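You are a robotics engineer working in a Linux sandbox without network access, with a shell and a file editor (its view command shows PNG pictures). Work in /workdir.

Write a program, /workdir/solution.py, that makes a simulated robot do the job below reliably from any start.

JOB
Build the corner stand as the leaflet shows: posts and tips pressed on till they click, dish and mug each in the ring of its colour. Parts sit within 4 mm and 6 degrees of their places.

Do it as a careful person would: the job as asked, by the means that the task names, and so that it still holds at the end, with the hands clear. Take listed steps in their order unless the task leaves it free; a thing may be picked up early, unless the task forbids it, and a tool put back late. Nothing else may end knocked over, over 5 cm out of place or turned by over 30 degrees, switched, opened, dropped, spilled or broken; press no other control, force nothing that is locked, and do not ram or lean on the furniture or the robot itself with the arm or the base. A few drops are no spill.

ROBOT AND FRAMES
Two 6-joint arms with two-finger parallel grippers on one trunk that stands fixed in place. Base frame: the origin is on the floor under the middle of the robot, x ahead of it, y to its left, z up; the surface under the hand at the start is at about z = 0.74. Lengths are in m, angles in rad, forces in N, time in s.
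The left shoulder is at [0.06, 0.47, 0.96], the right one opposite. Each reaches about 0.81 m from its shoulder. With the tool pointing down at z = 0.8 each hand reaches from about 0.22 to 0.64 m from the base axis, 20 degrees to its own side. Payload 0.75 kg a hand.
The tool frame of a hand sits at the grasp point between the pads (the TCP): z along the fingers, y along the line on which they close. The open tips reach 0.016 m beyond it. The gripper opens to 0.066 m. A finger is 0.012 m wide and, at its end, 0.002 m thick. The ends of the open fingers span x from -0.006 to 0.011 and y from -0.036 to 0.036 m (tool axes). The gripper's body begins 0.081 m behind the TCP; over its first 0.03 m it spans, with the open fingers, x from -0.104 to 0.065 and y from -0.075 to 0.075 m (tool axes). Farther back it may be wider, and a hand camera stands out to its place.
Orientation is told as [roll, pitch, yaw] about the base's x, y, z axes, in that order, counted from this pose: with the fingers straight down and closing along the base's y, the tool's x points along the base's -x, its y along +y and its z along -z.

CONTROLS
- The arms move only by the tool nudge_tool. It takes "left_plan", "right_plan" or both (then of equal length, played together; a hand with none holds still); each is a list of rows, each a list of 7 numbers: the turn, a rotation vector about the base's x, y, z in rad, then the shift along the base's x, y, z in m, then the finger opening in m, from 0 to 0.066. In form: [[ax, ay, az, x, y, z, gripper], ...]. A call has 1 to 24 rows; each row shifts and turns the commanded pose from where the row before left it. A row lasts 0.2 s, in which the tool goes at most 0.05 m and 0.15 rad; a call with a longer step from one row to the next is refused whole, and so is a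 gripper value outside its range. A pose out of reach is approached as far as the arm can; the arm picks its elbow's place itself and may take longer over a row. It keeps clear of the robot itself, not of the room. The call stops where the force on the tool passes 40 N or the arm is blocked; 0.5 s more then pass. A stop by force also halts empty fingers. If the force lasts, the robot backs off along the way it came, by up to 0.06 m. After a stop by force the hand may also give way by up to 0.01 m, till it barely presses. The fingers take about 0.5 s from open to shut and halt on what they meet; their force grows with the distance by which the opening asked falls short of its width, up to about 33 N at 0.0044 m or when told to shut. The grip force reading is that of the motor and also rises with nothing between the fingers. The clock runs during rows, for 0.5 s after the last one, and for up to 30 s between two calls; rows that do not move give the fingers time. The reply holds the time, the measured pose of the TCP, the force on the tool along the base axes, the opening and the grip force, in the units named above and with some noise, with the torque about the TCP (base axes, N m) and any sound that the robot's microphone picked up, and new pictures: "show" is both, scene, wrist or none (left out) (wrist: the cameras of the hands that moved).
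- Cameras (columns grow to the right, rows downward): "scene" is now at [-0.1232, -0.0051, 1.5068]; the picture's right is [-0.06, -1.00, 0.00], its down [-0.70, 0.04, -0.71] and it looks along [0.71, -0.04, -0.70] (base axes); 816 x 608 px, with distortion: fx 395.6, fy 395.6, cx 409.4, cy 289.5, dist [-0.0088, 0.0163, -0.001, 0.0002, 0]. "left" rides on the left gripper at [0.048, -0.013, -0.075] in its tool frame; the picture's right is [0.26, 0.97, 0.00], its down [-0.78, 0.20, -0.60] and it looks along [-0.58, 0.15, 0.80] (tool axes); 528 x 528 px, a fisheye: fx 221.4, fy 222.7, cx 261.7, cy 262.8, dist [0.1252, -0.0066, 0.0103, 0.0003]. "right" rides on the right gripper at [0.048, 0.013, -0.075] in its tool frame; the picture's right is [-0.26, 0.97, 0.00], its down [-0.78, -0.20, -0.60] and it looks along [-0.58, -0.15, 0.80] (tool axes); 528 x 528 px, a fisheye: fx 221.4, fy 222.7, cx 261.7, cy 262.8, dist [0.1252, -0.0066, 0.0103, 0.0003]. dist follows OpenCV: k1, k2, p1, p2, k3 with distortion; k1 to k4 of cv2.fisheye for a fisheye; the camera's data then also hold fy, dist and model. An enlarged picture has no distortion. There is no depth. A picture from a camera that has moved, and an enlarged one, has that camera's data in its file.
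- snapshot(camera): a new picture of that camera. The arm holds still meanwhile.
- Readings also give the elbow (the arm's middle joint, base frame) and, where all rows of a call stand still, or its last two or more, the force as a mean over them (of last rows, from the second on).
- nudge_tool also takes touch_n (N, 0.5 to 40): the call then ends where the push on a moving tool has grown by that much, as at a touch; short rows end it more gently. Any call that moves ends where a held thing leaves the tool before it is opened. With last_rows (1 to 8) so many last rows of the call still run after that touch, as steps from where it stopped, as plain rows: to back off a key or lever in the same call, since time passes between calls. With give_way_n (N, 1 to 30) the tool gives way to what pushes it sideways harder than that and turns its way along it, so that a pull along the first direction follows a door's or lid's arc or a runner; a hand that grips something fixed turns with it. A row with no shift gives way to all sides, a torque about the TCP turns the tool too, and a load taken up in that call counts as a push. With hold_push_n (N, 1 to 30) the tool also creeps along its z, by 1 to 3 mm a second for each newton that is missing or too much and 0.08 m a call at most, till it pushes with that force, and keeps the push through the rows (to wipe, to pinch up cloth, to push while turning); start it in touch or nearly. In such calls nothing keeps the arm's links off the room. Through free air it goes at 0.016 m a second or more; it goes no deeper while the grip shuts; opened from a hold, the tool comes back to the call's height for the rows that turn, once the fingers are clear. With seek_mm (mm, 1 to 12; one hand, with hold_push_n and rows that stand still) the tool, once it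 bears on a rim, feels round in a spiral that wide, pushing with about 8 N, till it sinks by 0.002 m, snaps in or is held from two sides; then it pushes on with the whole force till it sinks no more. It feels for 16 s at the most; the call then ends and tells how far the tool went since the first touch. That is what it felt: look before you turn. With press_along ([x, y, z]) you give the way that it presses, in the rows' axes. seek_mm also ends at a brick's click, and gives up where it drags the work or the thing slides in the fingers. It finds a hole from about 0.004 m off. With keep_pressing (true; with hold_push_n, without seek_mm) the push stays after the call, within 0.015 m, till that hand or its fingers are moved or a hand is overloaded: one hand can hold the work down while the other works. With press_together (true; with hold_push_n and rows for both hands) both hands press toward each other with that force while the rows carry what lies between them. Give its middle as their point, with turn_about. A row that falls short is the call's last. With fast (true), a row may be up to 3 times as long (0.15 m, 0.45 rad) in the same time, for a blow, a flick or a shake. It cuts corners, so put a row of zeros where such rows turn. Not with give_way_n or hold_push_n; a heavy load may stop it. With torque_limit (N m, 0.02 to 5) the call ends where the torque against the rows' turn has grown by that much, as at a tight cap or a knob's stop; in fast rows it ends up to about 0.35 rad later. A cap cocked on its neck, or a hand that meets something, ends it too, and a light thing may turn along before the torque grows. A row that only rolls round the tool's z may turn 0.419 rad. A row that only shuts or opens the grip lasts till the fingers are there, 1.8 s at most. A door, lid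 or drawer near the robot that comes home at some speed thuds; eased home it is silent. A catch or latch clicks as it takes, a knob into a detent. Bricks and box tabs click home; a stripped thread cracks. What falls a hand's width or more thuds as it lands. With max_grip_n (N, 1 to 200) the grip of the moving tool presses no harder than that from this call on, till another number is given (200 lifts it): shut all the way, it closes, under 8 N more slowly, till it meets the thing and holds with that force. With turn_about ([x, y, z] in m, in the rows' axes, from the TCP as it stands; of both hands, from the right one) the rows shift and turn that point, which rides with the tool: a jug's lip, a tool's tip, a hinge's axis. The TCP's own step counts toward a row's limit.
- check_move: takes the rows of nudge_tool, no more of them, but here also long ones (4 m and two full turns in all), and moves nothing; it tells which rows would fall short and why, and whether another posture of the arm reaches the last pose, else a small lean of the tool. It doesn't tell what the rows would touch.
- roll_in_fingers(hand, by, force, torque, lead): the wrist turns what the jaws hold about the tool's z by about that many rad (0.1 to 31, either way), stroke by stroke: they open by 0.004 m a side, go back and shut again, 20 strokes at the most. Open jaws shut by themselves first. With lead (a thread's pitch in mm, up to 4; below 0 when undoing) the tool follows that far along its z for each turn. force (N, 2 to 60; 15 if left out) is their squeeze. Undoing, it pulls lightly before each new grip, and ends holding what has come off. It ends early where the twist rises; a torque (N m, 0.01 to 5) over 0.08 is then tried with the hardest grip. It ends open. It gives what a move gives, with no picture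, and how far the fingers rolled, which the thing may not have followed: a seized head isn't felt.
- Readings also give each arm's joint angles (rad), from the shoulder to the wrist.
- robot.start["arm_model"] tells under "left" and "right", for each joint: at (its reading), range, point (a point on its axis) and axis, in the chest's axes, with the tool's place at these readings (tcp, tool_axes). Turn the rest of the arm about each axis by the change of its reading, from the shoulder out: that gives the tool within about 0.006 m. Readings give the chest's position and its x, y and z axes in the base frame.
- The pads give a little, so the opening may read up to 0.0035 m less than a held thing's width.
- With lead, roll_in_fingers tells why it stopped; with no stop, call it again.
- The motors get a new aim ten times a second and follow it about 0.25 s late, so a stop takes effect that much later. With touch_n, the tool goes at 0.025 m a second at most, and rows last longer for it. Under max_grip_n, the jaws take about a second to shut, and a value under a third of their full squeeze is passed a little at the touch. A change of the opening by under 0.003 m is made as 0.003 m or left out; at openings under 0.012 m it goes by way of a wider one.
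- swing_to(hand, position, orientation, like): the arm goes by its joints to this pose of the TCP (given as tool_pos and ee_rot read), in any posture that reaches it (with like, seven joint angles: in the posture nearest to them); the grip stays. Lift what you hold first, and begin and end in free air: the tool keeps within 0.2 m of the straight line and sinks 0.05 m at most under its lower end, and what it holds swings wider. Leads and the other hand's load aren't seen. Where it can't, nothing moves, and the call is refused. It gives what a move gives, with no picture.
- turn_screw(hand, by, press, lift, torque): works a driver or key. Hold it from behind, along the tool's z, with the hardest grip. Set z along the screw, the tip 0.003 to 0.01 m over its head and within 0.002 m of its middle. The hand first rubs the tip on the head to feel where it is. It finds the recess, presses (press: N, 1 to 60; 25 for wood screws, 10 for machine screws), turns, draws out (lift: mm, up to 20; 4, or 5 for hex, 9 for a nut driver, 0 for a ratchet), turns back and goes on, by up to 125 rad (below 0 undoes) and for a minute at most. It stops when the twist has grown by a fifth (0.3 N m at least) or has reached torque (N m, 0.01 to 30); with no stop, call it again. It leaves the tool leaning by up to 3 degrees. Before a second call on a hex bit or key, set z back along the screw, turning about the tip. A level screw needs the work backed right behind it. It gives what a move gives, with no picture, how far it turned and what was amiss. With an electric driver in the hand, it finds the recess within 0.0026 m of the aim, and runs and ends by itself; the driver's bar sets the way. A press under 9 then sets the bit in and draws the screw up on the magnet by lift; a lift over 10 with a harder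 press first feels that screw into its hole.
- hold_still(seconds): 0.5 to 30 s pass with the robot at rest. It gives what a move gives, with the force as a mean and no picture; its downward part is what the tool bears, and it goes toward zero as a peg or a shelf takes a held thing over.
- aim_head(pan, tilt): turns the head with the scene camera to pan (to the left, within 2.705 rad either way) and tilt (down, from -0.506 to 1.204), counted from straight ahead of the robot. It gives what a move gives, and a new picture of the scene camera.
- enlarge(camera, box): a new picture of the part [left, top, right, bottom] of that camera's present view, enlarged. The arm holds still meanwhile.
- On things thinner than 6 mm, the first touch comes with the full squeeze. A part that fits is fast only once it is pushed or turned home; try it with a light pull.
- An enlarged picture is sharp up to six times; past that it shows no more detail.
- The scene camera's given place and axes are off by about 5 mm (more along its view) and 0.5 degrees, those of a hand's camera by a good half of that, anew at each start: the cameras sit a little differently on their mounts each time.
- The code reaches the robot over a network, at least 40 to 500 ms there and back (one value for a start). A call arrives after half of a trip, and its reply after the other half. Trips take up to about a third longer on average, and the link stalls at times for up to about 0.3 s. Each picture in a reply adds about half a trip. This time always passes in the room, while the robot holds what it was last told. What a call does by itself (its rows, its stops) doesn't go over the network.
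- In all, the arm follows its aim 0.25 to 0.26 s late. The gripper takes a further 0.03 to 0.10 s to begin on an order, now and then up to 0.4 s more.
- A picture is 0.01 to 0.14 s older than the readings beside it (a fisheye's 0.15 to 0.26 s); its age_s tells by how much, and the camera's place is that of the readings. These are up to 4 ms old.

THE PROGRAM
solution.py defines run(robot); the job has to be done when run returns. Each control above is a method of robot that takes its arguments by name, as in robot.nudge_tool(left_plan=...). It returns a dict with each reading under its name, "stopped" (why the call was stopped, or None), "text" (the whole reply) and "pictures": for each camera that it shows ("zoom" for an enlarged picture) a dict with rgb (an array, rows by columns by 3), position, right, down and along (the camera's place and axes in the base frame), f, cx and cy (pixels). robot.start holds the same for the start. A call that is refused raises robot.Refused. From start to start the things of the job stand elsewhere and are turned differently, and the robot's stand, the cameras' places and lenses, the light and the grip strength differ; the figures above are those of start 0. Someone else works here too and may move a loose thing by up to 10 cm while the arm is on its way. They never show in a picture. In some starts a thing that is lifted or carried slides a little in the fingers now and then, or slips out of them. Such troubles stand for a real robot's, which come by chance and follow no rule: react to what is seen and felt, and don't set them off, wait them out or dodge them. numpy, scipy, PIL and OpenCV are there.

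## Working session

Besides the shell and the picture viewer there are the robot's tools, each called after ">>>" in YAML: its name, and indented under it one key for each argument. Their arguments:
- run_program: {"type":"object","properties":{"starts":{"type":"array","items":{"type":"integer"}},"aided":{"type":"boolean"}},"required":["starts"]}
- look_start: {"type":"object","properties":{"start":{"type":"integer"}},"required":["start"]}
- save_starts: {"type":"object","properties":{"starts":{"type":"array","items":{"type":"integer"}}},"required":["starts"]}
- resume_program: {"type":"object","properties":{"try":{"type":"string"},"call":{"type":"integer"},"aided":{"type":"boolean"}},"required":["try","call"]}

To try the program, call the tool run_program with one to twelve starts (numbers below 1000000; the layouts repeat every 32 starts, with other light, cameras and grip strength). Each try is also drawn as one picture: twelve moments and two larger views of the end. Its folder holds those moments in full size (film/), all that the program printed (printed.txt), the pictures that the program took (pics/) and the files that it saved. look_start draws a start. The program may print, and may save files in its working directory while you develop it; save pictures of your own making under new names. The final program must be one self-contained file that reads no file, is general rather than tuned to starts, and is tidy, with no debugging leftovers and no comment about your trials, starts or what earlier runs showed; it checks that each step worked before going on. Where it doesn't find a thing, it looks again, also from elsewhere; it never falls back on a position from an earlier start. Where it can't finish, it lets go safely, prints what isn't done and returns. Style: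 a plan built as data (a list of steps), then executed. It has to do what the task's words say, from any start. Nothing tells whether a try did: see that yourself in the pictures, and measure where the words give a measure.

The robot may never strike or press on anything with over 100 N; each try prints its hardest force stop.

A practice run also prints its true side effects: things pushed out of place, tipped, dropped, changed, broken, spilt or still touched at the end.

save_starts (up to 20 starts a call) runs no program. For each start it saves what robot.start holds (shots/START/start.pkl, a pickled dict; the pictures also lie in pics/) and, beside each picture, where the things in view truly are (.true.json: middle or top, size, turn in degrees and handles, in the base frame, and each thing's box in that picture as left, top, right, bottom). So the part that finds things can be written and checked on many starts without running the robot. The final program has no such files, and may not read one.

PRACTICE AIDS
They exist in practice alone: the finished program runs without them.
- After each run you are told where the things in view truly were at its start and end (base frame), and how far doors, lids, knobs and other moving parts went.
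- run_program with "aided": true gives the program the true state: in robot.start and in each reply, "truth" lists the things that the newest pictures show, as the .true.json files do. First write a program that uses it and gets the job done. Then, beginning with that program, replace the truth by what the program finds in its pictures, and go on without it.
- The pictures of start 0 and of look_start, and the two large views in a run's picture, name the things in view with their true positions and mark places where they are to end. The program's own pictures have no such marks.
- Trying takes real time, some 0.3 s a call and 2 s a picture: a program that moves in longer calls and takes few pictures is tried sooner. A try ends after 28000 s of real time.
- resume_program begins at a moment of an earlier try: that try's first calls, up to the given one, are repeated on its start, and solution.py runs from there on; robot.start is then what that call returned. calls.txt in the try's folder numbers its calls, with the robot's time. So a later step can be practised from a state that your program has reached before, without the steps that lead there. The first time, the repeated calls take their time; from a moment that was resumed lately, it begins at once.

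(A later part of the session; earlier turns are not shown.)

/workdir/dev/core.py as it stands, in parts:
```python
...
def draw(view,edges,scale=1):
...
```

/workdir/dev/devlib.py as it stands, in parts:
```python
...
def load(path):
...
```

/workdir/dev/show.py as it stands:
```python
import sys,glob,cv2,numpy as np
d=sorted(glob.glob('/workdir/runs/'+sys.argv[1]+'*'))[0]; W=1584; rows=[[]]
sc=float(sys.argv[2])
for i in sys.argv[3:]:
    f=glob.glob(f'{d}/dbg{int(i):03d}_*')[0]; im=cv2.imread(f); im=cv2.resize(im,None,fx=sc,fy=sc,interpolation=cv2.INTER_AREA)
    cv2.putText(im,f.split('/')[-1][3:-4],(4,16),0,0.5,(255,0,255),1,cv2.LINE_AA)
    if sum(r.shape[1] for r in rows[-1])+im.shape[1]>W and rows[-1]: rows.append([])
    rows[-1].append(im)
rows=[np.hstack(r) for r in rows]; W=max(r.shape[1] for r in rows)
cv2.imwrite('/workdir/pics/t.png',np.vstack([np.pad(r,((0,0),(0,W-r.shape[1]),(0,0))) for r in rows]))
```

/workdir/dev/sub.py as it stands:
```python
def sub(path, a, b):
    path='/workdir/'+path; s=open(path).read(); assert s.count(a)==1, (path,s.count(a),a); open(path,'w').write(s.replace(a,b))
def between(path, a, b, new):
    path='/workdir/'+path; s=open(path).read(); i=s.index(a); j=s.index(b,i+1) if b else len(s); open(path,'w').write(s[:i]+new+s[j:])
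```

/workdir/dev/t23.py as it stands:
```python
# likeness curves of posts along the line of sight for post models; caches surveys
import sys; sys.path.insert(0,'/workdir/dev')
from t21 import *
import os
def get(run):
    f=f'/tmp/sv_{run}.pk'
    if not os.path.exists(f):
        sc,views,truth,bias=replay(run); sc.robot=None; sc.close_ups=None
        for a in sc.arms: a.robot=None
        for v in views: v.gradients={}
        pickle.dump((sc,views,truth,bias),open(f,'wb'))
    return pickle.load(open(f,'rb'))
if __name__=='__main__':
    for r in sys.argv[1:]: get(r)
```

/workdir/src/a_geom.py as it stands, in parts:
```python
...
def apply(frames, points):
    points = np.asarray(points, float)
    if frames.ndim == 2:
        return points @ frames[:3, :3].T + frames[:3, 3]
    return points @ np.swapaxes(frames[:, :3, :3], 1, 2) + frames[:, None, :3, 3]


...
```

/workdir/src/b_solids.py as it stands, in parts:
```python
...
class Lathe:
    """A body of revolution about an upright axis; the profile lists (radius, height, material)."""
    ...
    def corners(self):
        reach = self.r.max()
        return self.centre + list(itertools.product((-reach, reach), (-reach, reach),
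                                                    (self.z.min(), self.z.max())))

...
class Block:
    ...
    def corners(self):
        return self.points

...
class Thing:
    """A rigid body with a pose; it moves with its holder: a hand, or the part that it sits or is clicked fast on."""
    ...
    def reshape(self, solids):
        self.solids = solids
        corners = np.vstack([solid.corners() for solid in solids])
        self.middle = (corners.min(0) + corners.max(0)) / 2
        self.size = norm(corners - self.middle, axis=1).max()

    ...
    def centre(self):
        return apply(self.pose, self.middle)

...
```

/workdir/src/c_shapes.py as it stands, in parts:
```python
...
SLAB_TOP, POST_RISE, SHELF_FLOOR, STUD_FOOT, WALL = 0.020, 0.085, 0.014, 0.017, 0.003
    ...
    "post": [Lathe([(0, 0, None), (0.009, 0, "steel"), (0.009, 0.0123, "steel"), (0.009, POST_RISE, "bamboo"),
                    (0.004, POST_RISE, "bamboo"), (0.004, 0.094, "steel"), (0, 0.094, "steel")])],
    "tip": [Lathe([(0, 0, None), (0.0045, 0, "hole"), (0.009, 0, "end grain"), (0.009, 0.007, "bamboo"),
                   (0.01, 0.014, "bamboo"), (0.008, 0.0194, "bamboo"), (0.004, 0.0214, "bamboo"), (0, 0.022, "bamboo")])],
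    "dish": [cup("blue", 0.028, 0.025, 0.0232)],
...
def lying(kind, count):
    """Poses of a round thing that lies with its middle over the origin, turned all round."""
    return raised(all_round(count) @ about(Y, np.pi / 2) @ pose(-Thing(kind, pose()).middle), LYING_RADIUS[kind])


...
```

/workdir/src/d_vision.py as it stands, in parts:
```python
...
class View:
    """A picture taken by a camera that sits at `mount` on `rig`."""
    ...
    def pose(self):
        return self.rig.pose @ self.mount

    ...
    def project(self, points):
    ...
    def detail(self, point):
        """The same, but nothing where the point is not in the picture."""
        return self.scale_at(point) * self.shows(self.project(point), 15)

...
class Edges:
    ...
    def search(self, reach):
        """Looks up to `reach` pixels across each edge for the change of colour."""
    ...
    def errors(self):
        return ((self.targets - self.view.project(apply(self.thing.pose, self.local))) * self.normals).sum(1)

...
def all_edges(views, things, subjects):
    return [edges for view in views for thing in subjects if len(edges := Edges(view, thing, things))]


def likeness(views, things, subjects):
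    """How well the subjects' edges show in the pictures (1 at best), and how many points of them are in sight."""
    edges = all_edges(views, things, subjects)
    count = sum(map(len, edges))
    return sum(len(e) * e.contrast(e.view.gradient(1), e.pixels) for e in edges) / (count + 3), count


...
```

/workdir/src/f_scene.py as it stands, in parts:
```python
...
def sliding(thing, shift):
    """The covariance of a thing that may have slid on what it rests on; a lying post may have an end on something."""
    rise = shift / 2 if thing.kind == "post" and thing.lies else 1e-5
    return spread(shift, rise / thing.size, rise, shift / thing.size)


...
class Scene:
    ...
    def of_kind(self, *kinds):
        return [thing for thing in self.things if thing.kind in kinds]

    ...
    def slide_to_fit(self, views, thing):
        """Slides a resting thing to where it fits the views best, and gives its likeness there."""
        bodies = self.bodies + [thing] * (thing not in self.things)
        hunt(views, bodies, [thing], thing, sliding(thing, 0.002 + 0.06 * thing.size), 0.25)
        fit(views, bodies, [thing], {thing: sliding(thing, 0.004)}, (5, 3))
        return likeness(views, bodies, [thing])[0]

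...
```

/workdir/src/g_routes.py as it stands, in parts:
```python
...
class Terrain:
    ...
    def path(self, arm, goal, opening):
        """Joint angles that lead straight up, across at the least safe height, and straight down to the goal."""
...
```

```bash
cd /workdir && python3 - <<'E'
import sys; sys.path.insert(0,'dev')
from sub import *
sub('src/c_shapes.py','''(0.004, POST_RISE, "bamboo"), (0.004, 0.094, "steel"), (0, 0.094, "steel")])],''','''(0.004, POST_RISE, "end grain"), (0.004, 0.0925, "mirrored bamboo"),
                    (0.0025, 0.094, "steel"), (0, 0.094, "steel")])],''')
E
cat > /tmp/c.py <<'E'
import sys; sys.path.insert(0,'/workdir/dev')
from t23 import *
ims=[]
for run in ('025_start15','025_start7'):
    sc,views,truth,bias=get(run)
    print(run,[round(likeness(views,sc.bodies,[t])[0],2) for t in sc.of_kind('tray')],[(u.centre.round(3)) for u in truth if u.kind=='tip'][:3],[t.centre.round(3) for t in sc.of_kind('tip')])
    E=all_edges(views,sc.bodies,sc.of_kind('tray','tip'))
    for e in E: e.search(3)
    ims.append(np.hstack([cv2.resize(draw(v,E),(816,608)) for v in views[2:4]]))
cv2.imwrite('/workdir/pics/t.png',np.vstack(ims)[...,::-1])
E
python3 /tmp/c.py
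```

```text
025_start15 [np.float64(0.65), np.float64(0.71)] [array([ 0.337, -0.177,  0.756]), array([ 0.369, -0.094,  0.751]), array([ 0.412, -0.274,  0.756])] [array([ 0.405, -0.276,  0.756]), array([ 0.361, -0.095,  0.751]), array([ 0.329, -0.178,  0.756])]
025_start7 [np.float64(0.86), np.float64(0.77)] [array([ 0.364, -0.18 ,  0.756]), array([ 0.326, -0.088,  0.751]), array([ 0.299, -0.242,  0.756])] [array([ 0.304, -0.236,  0.756]), array([ 0.369, -0.173,  0.756])]
```

View /workdir/pics/t.png

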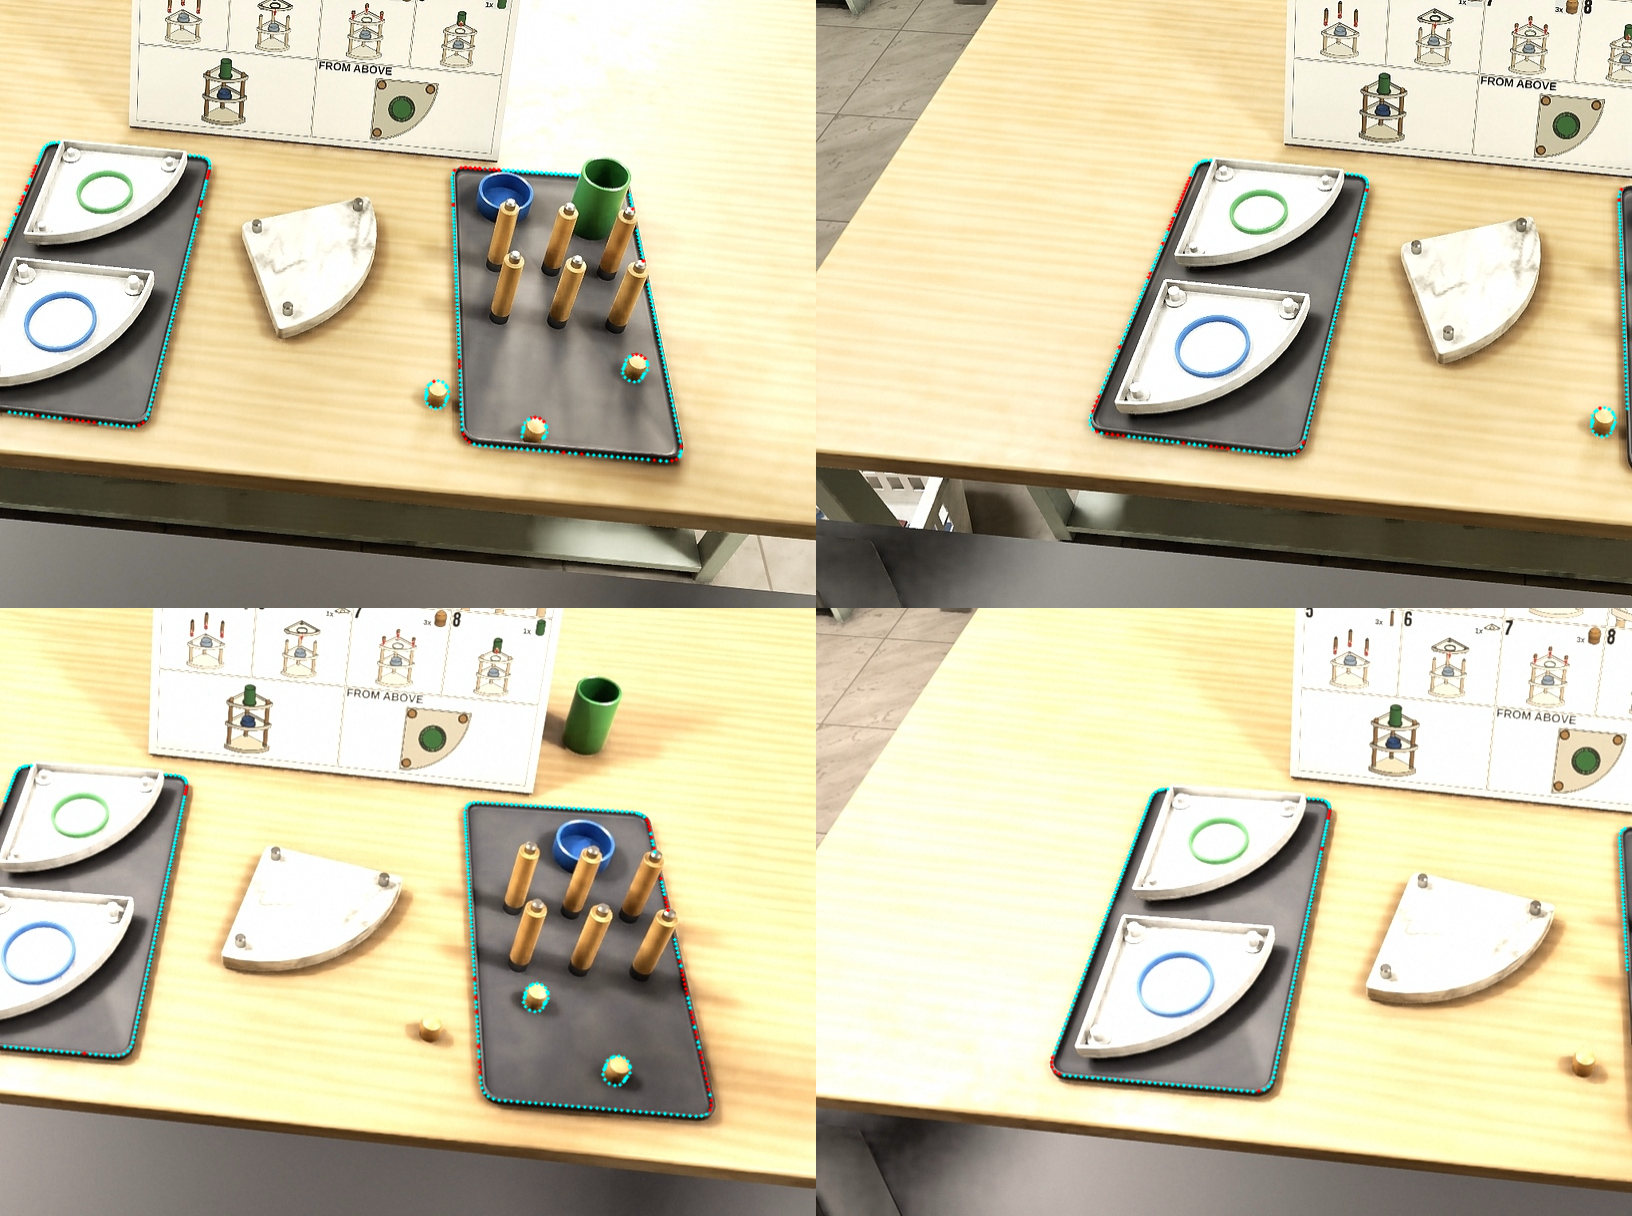

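```bash
cd /workdir && cat > dev/t25.py <<'E'
import sys; sys.path.insert(0,'/workdir/dev')
from t23 import *
def closeups(run,sc):
    L=[]
    with open(f'/workdir/runs/{run}/log.pkl','rb') as f:
        while len(L)<24:
            try: L.append(pickle.load(f))
            except EOFError: break
    i0=[i for i,l in enumerate(L) if l[0]=='snapshot' and l[1]['camera']=='scene'][0]
    return [View({**l[2]['pictures']['zoom'],'rgb':cv2.imdecode(l[2]['pictures']['zoom']['rgb'],1)},sc.head) for l in L[i0+5:] if l[0]=='enlarge']
def cases():
    for run in '025_start2 025_start3 025_start7 025_start10 025_start15 025_start4'.split():
        sc,views,truth,bias=get(run); cu=closeups(run,sc); sc.things=[t for t in sc.things if t.kind!='tip']; seen=[]
        for t in sc.things: t.reshape(SHAPES[t.kind])
        for u in truth:
            if u.kind=='tip' and all(norm(u.centre-c)>.005 for c in seen):
                seen.append(u.centre); yield run,sc,cu,pose(np.r_[bias,0])@u.pose
if __name__=='__main__':
    ims=[]
    for run,sc,cu,P in cases():
        t=Thing('tip',P); q=sc.slide_to_fit(cu,t); Q=t.pose; v=max(cu,key=lambda v:v.detail(t.centre))
        E=all_edges([v],sc.bodies+[t],[t])
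        for e in E: e.search(3)
        x,y=(v.project(t.centre)*2).astype(int)+200; ims.append(np.vstack([np.pad(draw(v,e_,2),((200,200),(200,200),(0,0)))[y-85:y+85,x-85:x+85] for e_ in (E,[])]))
        alt=[]
        for A in [pose(),*lying('tip',12)]:
            t.pose=pose(np.r_[apply(Q,t.middle)[:2],Thing('tip',Q).corners[:,2].min()])@A; alt.append(sc.slide_to_fit(cu,t))
        print(run,'lies' if abs(P[2,2])<.5 else 'up  ','q%.2f'%q,'up %.2f lying %.2f'%(alt[0],max(alt[1:])),mm(Q[:3,3]-P[:3,3]),flush=True)
    cv2.imwrite('/workdir/pics/t.png',np.vstack([np.hstack(ims[:9]),np.hstack(ims[9:18])])[...,::-1])
E
OMP_NUM_THREADS=1 python3 dev/t25.py
```

```text
025_start2 lies q0.68 up 0.31 lying 0.69 [-2.7  0.1 -0. ]
025_start2 up   q0.84 up 0.84 lying 0.66 [1.1 0.7 0. ]
025_start2 up   q0.72 up 0.72 lying 0.49 [-1.5 -1.2 -0. ]
025_start3 up   q0.73 up 0.73 lying 0.50 [ 1.2 -2.1 -0. ]
025_start3 up   q0.85 up 0.84 lying 0.62 [-0.9 -0.3 -0. ]
025_start3 up   q0.68 up 0.69 lying 0.43 [ 0.4 -2.5  0. ]
025_start7 up   q0.60 up 0.60 lying 0.51 [-0.6 -0.   0. ]
025_start7 up   q0.65 up 0.66 lying 0.58 [-1.6  0.6 -0. ]
025_start7 up   q0.63 up 0.63 lying 0.54 [-0.7 -1.  -0. ]
025_start10 up   q0.78 up 0.77 lying 0.56 [-0.3  0.5 -0. ]
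025_start10 up   q0.77 up 0.77 lying 0.54 [-1.2 -0.   0. ]
025_start10 up   q0.74 up 0.75 lying 0.67 [-0.8  0.  -0. ]
025_start15 up   q0.54 up 0.56 lying 0.39 [-0.1 -0.6  0. ]
025_start15 up   q0.71 up 0.70 lying 0.53 [ 0.3  0.1 -0. ]
025_start15 up   q0.72 up 0.73 lying 0.54 [ 0.6 -1.4  0. ]
025_start4 up   q0.80 up 0.80 lying 0.50 [-0.  -1.2  0. ]
025_start4 up   q0.81 up 0.82 lying 0.63 [-0.7 -0.3  0. ]
025_start4 up   q0.70 up 0.70 lying 0.46 [ 0.3 -1.2  0. ]
```

View /workdir/pics/t.png

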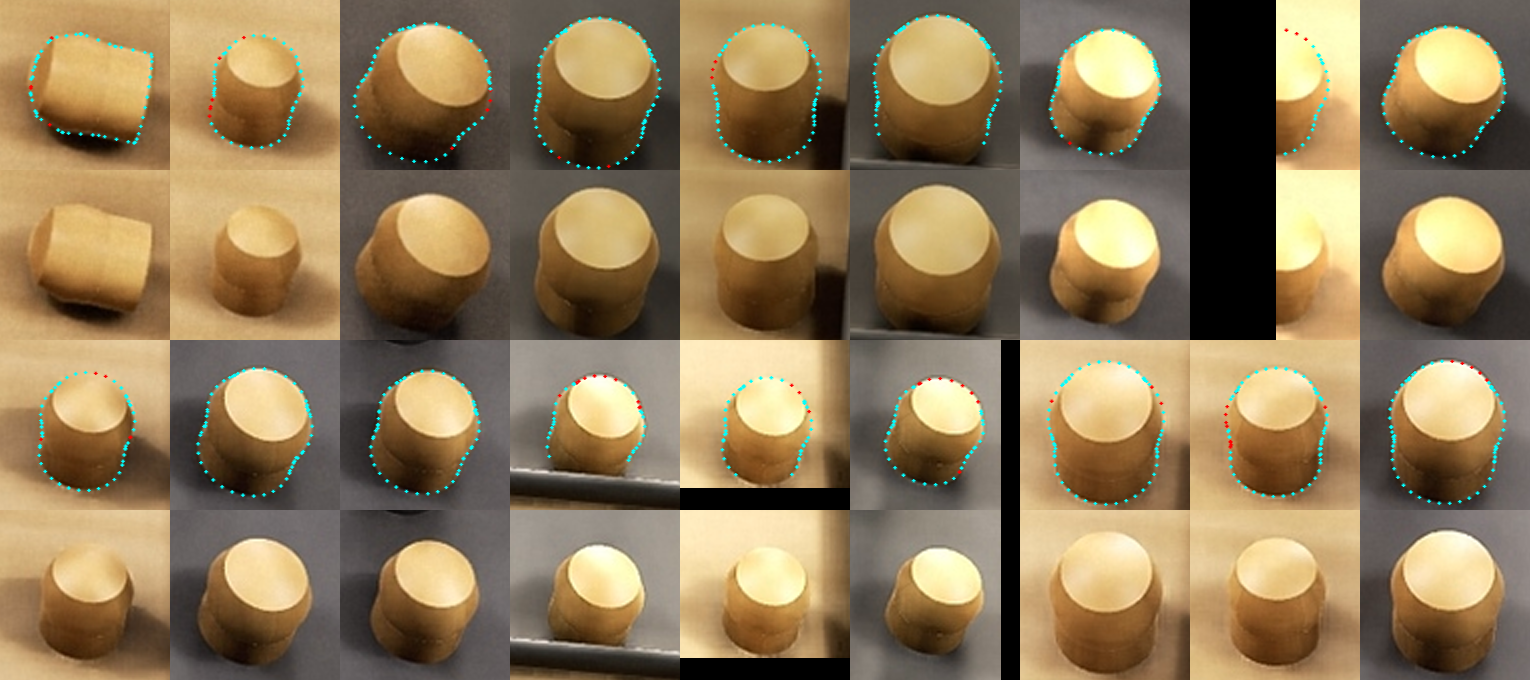

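```bash
cd /workdir && cat > dev/t26.py <<'E'
import sys; sys.path.insert(0,'/workdir/dev')
from t25 import *
from scipy.optimize import minimize
def tip(p):
    r0,z1,r2,z2,r3,z3=np.array(p)*1e-3
    return [Lathe([(0, 0, None), (0.0045, 0, "hole"), (r0, 0, "end grain"), (r0, z1, "bamboo"), (r2, z2, "bamboo"), (r3, z3, "bamboo"), (0, 0.022, "end grain")])]
C=[]
for run,sc,cu,P in cases():
    t=Thing('tip',P); sc.slide_to_fit(cu,t); v=max(cu,key=lambda v:v.detail(t.centre)-norm(v.project(t.centre)-v.middle)); C.append((sc,[v],t,t.pose))
def score(p):
    q=[]
    for sc,v,t,P in C:
        t.reshape(tip(p)); t.pose=P; B=[sc.table,*sc.of_kind('tray'),t]; fit(v,B,[t],{t:sliding(t,.003)},(5,3)); E=all_edges(v,B,[t])
        for e in E: e.search(3)
        q.append(np.mean(np.concatenate([np.where(e.found,np.minimum(abs(e.errors()),2),2) for e in E])))
    return np.mean(q)
p=np.array([9,7,10,14,8,19.4]); best=score(p); print(p,best)
for step in (0.5,0.25):
  for rep in range(2):
    for k in range(6):
        for s in(-1,1):
            while True:
                n=p.copy(); n[k]+=s*step*(2 if k in(1,3) else 1 if k==5 else .6); c=score(n)
                if c<best-0.002: p,best=n,c
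                else: break
    print(p,best,flush=True)
E
OMP_NUM_THREADS=1 python3 dev/t26.py
```

```text
[ 9.   7.  10.  14.   8.  19.4] 0.44948206451371164
[ 9.   7.  10.  14.   8.  19.4] 0.44948206451371164
[ 9.   7.  10.  14.   8.  19.4] 0.44948206451371164
[ 9.    7.    9.85 14.    7.85 19.4 ] 0.3876507337054196
[ 9.    7.    9.85 14.    7.85 19.4 ] 0.3876507337054196
```

```bash
cd /workdir && python3 - <<'E'
import sys; sys.path.insert(0,'dev')
from sub import *
sub('src/c_shapes.py','''(0.01, 0.014, "bamboo"), (0.008, 0.0194, "bamboo"), (0.004, 0.0214, "bamboo"), (0, 0.022, "bamboo")])],''','''(0.0099, 0.014, "bamboo"), (0.0079, 0.0194, "bamboo"), (0, 0.022, "end grain")])],''')
E
OMP_NUM_THREADS=1 python3 dev/t25.py; cat dev/t17.py
```

```text
025_start2 lies q0.68 up 0.23 lying 0.69 [-2.7  0.1 -0. ]
025_start2 up   q0.85 up 0.86 lying 0.64 [ 1.1  0.7 -0. ]
025_start2 up   q0.79 up 0.79 lying 0.44 [-1.5 -1.2  0. ]
025_start3 up   q0.81 up 0.83 lying 0.49 [ 1.3 -2.1 -0. ]
025_start3 up   q0.88 up 0.86 lying 0.61 [-0.8 -0.3 -0. ]
025_start3 up   q0.81 up 0.81 lying 0.43 [ 0.6 -2.5 -0. ]
025_start7 up   q0.68 up 0.68 lying 0.52 [-0.6 -0.   0. ]
025_start7 up   q0.68 up 0.67 lying 0.54 [-1.7  0.4  0. ]
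025_start7 up   q0.72 up 0.72 lying 0.51 [-0.6 -1.1 -0. ]
025_start10 up   q0.79 up 0.81 lying 0.54 [-0.2  0.5 -0. ]
025_start10 up   q0.85 up 0.85 lying 0.54 [-1.2 -0.1 -0. ]
025_start10 up   q0.83 up 0.83 lying 0.58 [-0.8  0.  -0. ]
025_start15 up   q0.68 up 0.68 lying 0.39 [ 0.1 -0.7 -0. ]
025_start15 up   q0.79 up 0.80 lying 0.50 [ 0.4  0.  -0. ]
025_start15 up   q0.78 up 0.79 lying 0.54 [ 0.8 -1.5 -0. ]
025_start4 up   q0.86 up 0.86 lying 0.47 [ 0.1 -1.2 -0. ]
025_start4 up   q0.87 up 0.88 lying 0.59 [-0.6 -0.3  0. ]
025_start4 up   q0.80 up 0.79 lying 0.44 [ 0.4 -1.2 -0. ]
import sys,re; sys.path.insert(0,'/workdir/dev')
import core
from core import *
cv2.setNumThreads(1)
out=collections.defaultdict(list)
for run in sys.argv[1:]:
    L=open(f'/workdir/runs/{run}/dev.log').read().split('\n'); last=None; first=False
    for l in L:
        if 'ROUTE' in l: kind=l.split()[3]; first=True
        m=re.search(r'look#(\d+).*err \[([^\]]*)\] tilt (\d+)',l)
        if m: last=(np.array(m[2].split(),float)/1e3,int(m[1]))
        if ' hover ' in l and first and kind in('post','tip','mug','dish'):
            first=False
            sc,arm,part,views,subjects=load_look(f'/workdir/runs/{run}/look{last[1]:03d}.pk')
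            part.pose=pose(-last[0])@part.pose; base=sc.of_kind('base')[0]; t0=apply(inv(base.pose),part.centre)
            sup=[t for t in sc.of_kind(*FLAT) if t.moves_with(base)]; sup=max(sup,key=lambda t:t.place[2])
            it=itertools.cycle(views); sc.view=lambda *a,**k:next(it); arm.rest=lambda:None; arm.learn=lambda d:None
            try:
                for k in range(3): sc.look(arm,part,sup)
            except Trouble as e: print(run,last[1],e); continue
            e=base.pose[:3,:3]@(apply(inv(base.pose),part.centre)-t0); out[kind].append((norm(e[:2])*1e3,last[1]))
    print(run,{k:[round(float(x[0]),1) for x in v] for k,v in out.items()}); out.clear()
```

```bash
cd /workdir && sed -n 17,42p runs/025_start3/dev.log | cut -c1-200; echo; grep -n -B14 -A22 "does not show the mug" runs/025_start7/dev.log | cut -c1-220
```

```text
 16  245 found tip 0.88 [ 0.357 -0.095  0.756] axis [-0. -0.  1.] [-1.9  1.  -0. ]
 16  245 found tip 0.86 [0.473 0.053 0.751] axis [-0.  0.  1.] [-4.2  2.7 -0. ]
 16  245 found tip 0.81 [ 0.285 -0.03   0.756] axis [-0.  0.  1.] [-2.7  0.6 -0. ]
 20  261   look#1 q [0.87 1.  ] hand [-6.6  2.9  1.  -1.5 -0.2  1.2] 
 23  268   look#2 q [0.77 1.  ] hand [ 3.6 -1.2 -1.4 -0.1 -0.   0.2] 
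 29  281   look#3 q [0.91 1.  ] hand [-2.4  4.3 -2.2 -1.2 -0.1 -1.2] 
 32  287   look#4 q [0.74 1.  ] hand [-0.4 -2.7  0.1 -0.1  0.3 -0.1] 
 32  290 ROUTE tip(aside) on the x left cost 5.9 lean 0.30 w20 [0.473 0.053 0.74 ] [-0.75 -0.44  0.91 -0.19  0.87  0.7 ]
 38  306   look#5 q [0.75 0.61] hand [ 2.9  0.   0.1 -0.6 -0.2  0.1]  part [ 3.8 -0.1  0. ] err [ 3.1 -0.4  0. ] tilt 0
 41  310   look#6 q [ 0.65 -0.02] hand [-0.  -0.8  0.5  0.3  0.3 -0.2]  part [ -1.7 -21.    0. ] err [-67.9 -40.9   0. ] tilt 0
 41  310 PRINT Trouble: the left camera does not show the tip where expected
 53  345 found tip 0.83 [0.544 0.074 0.751] axis [-0.  0.  1.] [-4.   4.9  0. ]
 53  347 ROUTE tip(aside) on the x left cost 6.2 lean 0.40 w20 [0.544 0.074 0.74 ] [-0.69 -0.39  0.82 -0.    0.75  0.06]
 57  358   look#7 q [0.76 0.55] hand [ 1.4 -1.4 -0.8  0.  -0.1 -0.1]  part [ 2.1 -0.6 -0. ] err [ 2.4 -0.1  0. ] tilt 0
 60  361   look#8 q [0.79 0.94] hand [ 1.2 -1.  -0.1  0.1  0.1  0.1]  part [ 0.1 -0.5 -0. ] err [ 2.5 -0.6  0. ] tilt 0
 62  364   grasp miss [-0.5  0.3  0.6 -0.2  0.  -0.1]
 64  368  deliver stop [ 0.318 -0.065  0.745] gap 17.7 [-1.18 -0.52  1.07  0.25  0.67 -0.53]
 68  378   look#9 q [0.78 0.77] hand [-2.9  1.  -2.6 -0.1 -0.6 -0.5]  inhand [-0.3 -0.   0.   0.2 -0.1 -0.1] err [ 1.4 -2.4 -0.9] tilt 1
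 72  384   look#10 q [0.68 0.77] hand [-0.4 -0.   0.9  0.1 -0.2 -0. ]  inhand [-0.   0.1  0.1 -0.1 -0.1  0. ] err [ 0.9 -2.2 -0.3] tilt 0
 76  392   press 0 [ 0.1  0.  -0.   0.1 -0.1 -0.1] F [-0.6  0.7  0.9]
 78  396 ROUTE post on the x left cost 1.0 lean 0.40 w18 [ 0.483 -0.001  0.745] [-0.85 -0.43  0.72  0.05  0.91 -0.09]
 81  403   look#11 q [0.63 0.63] hand [ 2.1  0.8  0.3 -0.1  0.2  0.1]  part [-4.4  0.1  0. ] err [ 3.3 -0.4  0. ] tilt 0
 81  403 PRINT Trouble: the left camera does not show the post where expected
 90  417 found post 0.38 [ 0.413 -0.056  0.792] axis [-0. -0.  1.] [-1.8  3.9  0. ]
 90  419 ROUTE post on the x left cost 1.0 lean 0.60 w18 [ 0.483 -0.001  0.745] [-0.76 -0.5   0.92 -0.46  0.7   0.85]
 94  429   look#12 q [0.76 0.55] hand [-0.9  1.2  0.8  0.1 -0.  -0.2]  part [-4.9  0.3 -0. ] err [ 2.5 -0.2  0. ] tilt 0

251-558 1398   grasp miss [ 0.7 -0.5 -0.2 -0.1 -0.5  0. ]
252-560 1402  deliver seat [0.437 0.033 0.961] gap 45.8 [ 0.89 -0.92  1.06  0.05  0.69  0.11]
253-565 1416   look#81 q [0.72 0.35] hand [-1.8  0.4 -1.3 -0.2  0.2  0.3]  inhand [ 0.1  0.   0.5  0.  -0.4 -0. ] err [-0.1  0.9 -0.3] tilt 0
254-569 1426   look#82 q [0.67 0.39] hand [-0.3 -0.4 -0.6  0.  -0.   0.1]  inhand [ 0.1 -0.1 -0.1  0.  -0.1 -0. ] err [ 0.4  0.3 -0.8] tilt 0
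255-573 1434   look#83 q [0.67 0.39] hand [-0.1 -0.3  0.3 -0.  -0.  -0. ]  inhand [ 0.3 -0.2  0.2  0.2 -0.1 -0.2] err [-0.3  0.3 -1.1] tilt 0
256-578 1444   hover [-0.5 -0.3  9.5 -0.   0.1  0.1]
257-580 1447   press 1.5 [ 0.  -0.  -0.5 -0.1  0.1 -0. ] F [0.7 0.1 1.8]
258-583 1452   look#84 q [0.65 0.5 ] hand [-0.2 -0.1 -0.1  0.  -0.   0.1]  inhand [-0.3  0.   0.2 -0.  -0.2  0. ] err [ 0.1  0.6 -0.1] tilt 0
259-583 1452   down [ 1.2  1.   4.9  0.4 -0.2  0.2]
260-587 1460   look#85 q [0.68 0.36] hand [-0.4  0.1 -0.3  0.  -0.   0.1]  inhand [ 0.  -0.2 -0.1  0.2 -0.  -0.1] err [-0.1  0.3 -0.7] tilt 0
261-591 1468   look#86 q [0.67 0.39] hand [ 0.  -0.1  0.1  0.   0.   0. ]  inhand [ 0.  -0.   0.4 -0.  -0.3  0. ] err [-0.1 -0.  -1. ] tilt 1
262-593 1474   hover [ 0.  -0.5 11.8  0.1 -0.1  0.1]
263-595 1477   press 1.5 [-0.6 -0.5 -2.2 -0.   0.1  0.1] F [0.2 0.  0.9]
264-598 1486   look#87 q [0.61 0.17] hand [ 0.  -0.1 -0.1 -0.1  0.1 -0.1]  inhand [ 1.3  0.4  0.8 -0.6  4.   1.3] err [ 2.2  1.5 -2.5] tilt 1
265:598 1486 PRINT Trouble: the right camera does not show the mug where expected
266-607 1516  deliver seat [0.438 0.032 0.961] gap 45.8 [ 1.02 -0.81  0.86 -0.43  1.    0.91]
267-612 1535   look#88 q [0.78 0.36] hand [-2.6 -0.4 -1.2 -0.3  0.   0.2]  inhand [-0.6  0.1  1.  -0.2 -1.   0.1] err [-0.3  0.6 -1. ] tilt 2
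268-616 1545   look#89 q [0.76 0.3 ] hand [-0.4 -0.2 -0.1  0.   0.   0.2]  inhand [ 0.2  0.1 -0.1 -0.  -0.   0. ] err [ 0.5  0.1 -1.1] tilt 2
269-620 1554   look#90 q [0.74 0.24] hand [-0.4 -0.2 -0.2 -0.1  0.1  0.1]  inhand [-0.5 -0.3  4.2 -0.6 -2.  -1. ] err [ 2.2  1.  -4.3] tilt 2
270-625 1564   hover [-1.1  0.2 10.8  1.3 -0.7  0.4]
271-627 1568   press 1.5 [ 0.2 -0.5 -2.3 -0.   0.2 -0.3] F [ 0.5 -0.1  0.3]
272-630 1576   look#91 q [0.78 0.2 ] hand [-0.1 -0.1 -0.4 -0.   0.1  0.1]  inhand [-0.5  0.7  0.1 -0.6 -0.4  0.5] err [ 2.5  1.6 -4.3] tilt 3
273-630 1576   down [ 0.9  1.2 -1.3  2.4 -0.7  0.1]
274-631 1585   press 0 [-0.1 -0.2  1.8  0.1  0.  -0.1] F [-2.2 -2.2 -1.6]
275-636 1592   look#92 q [0.75 0.63] hand [-0.7  0.1 -0.  -0.1 -0.1 -0.1]  part [-2.7 -1.8  0.6] err [ 0.7  0.8 -0.4] tilt 0
276-636 1593   down [-1.4  0.   0.6 -0.3 -0.3  1.1]
277-651 1611 PRINT The stand is built.
278-651 1611 end
```

```bash
cd /workdir && python3 dev/show.py 025_start7 0.65 81 84 87 90 && echo ok
```

```text
ok
```

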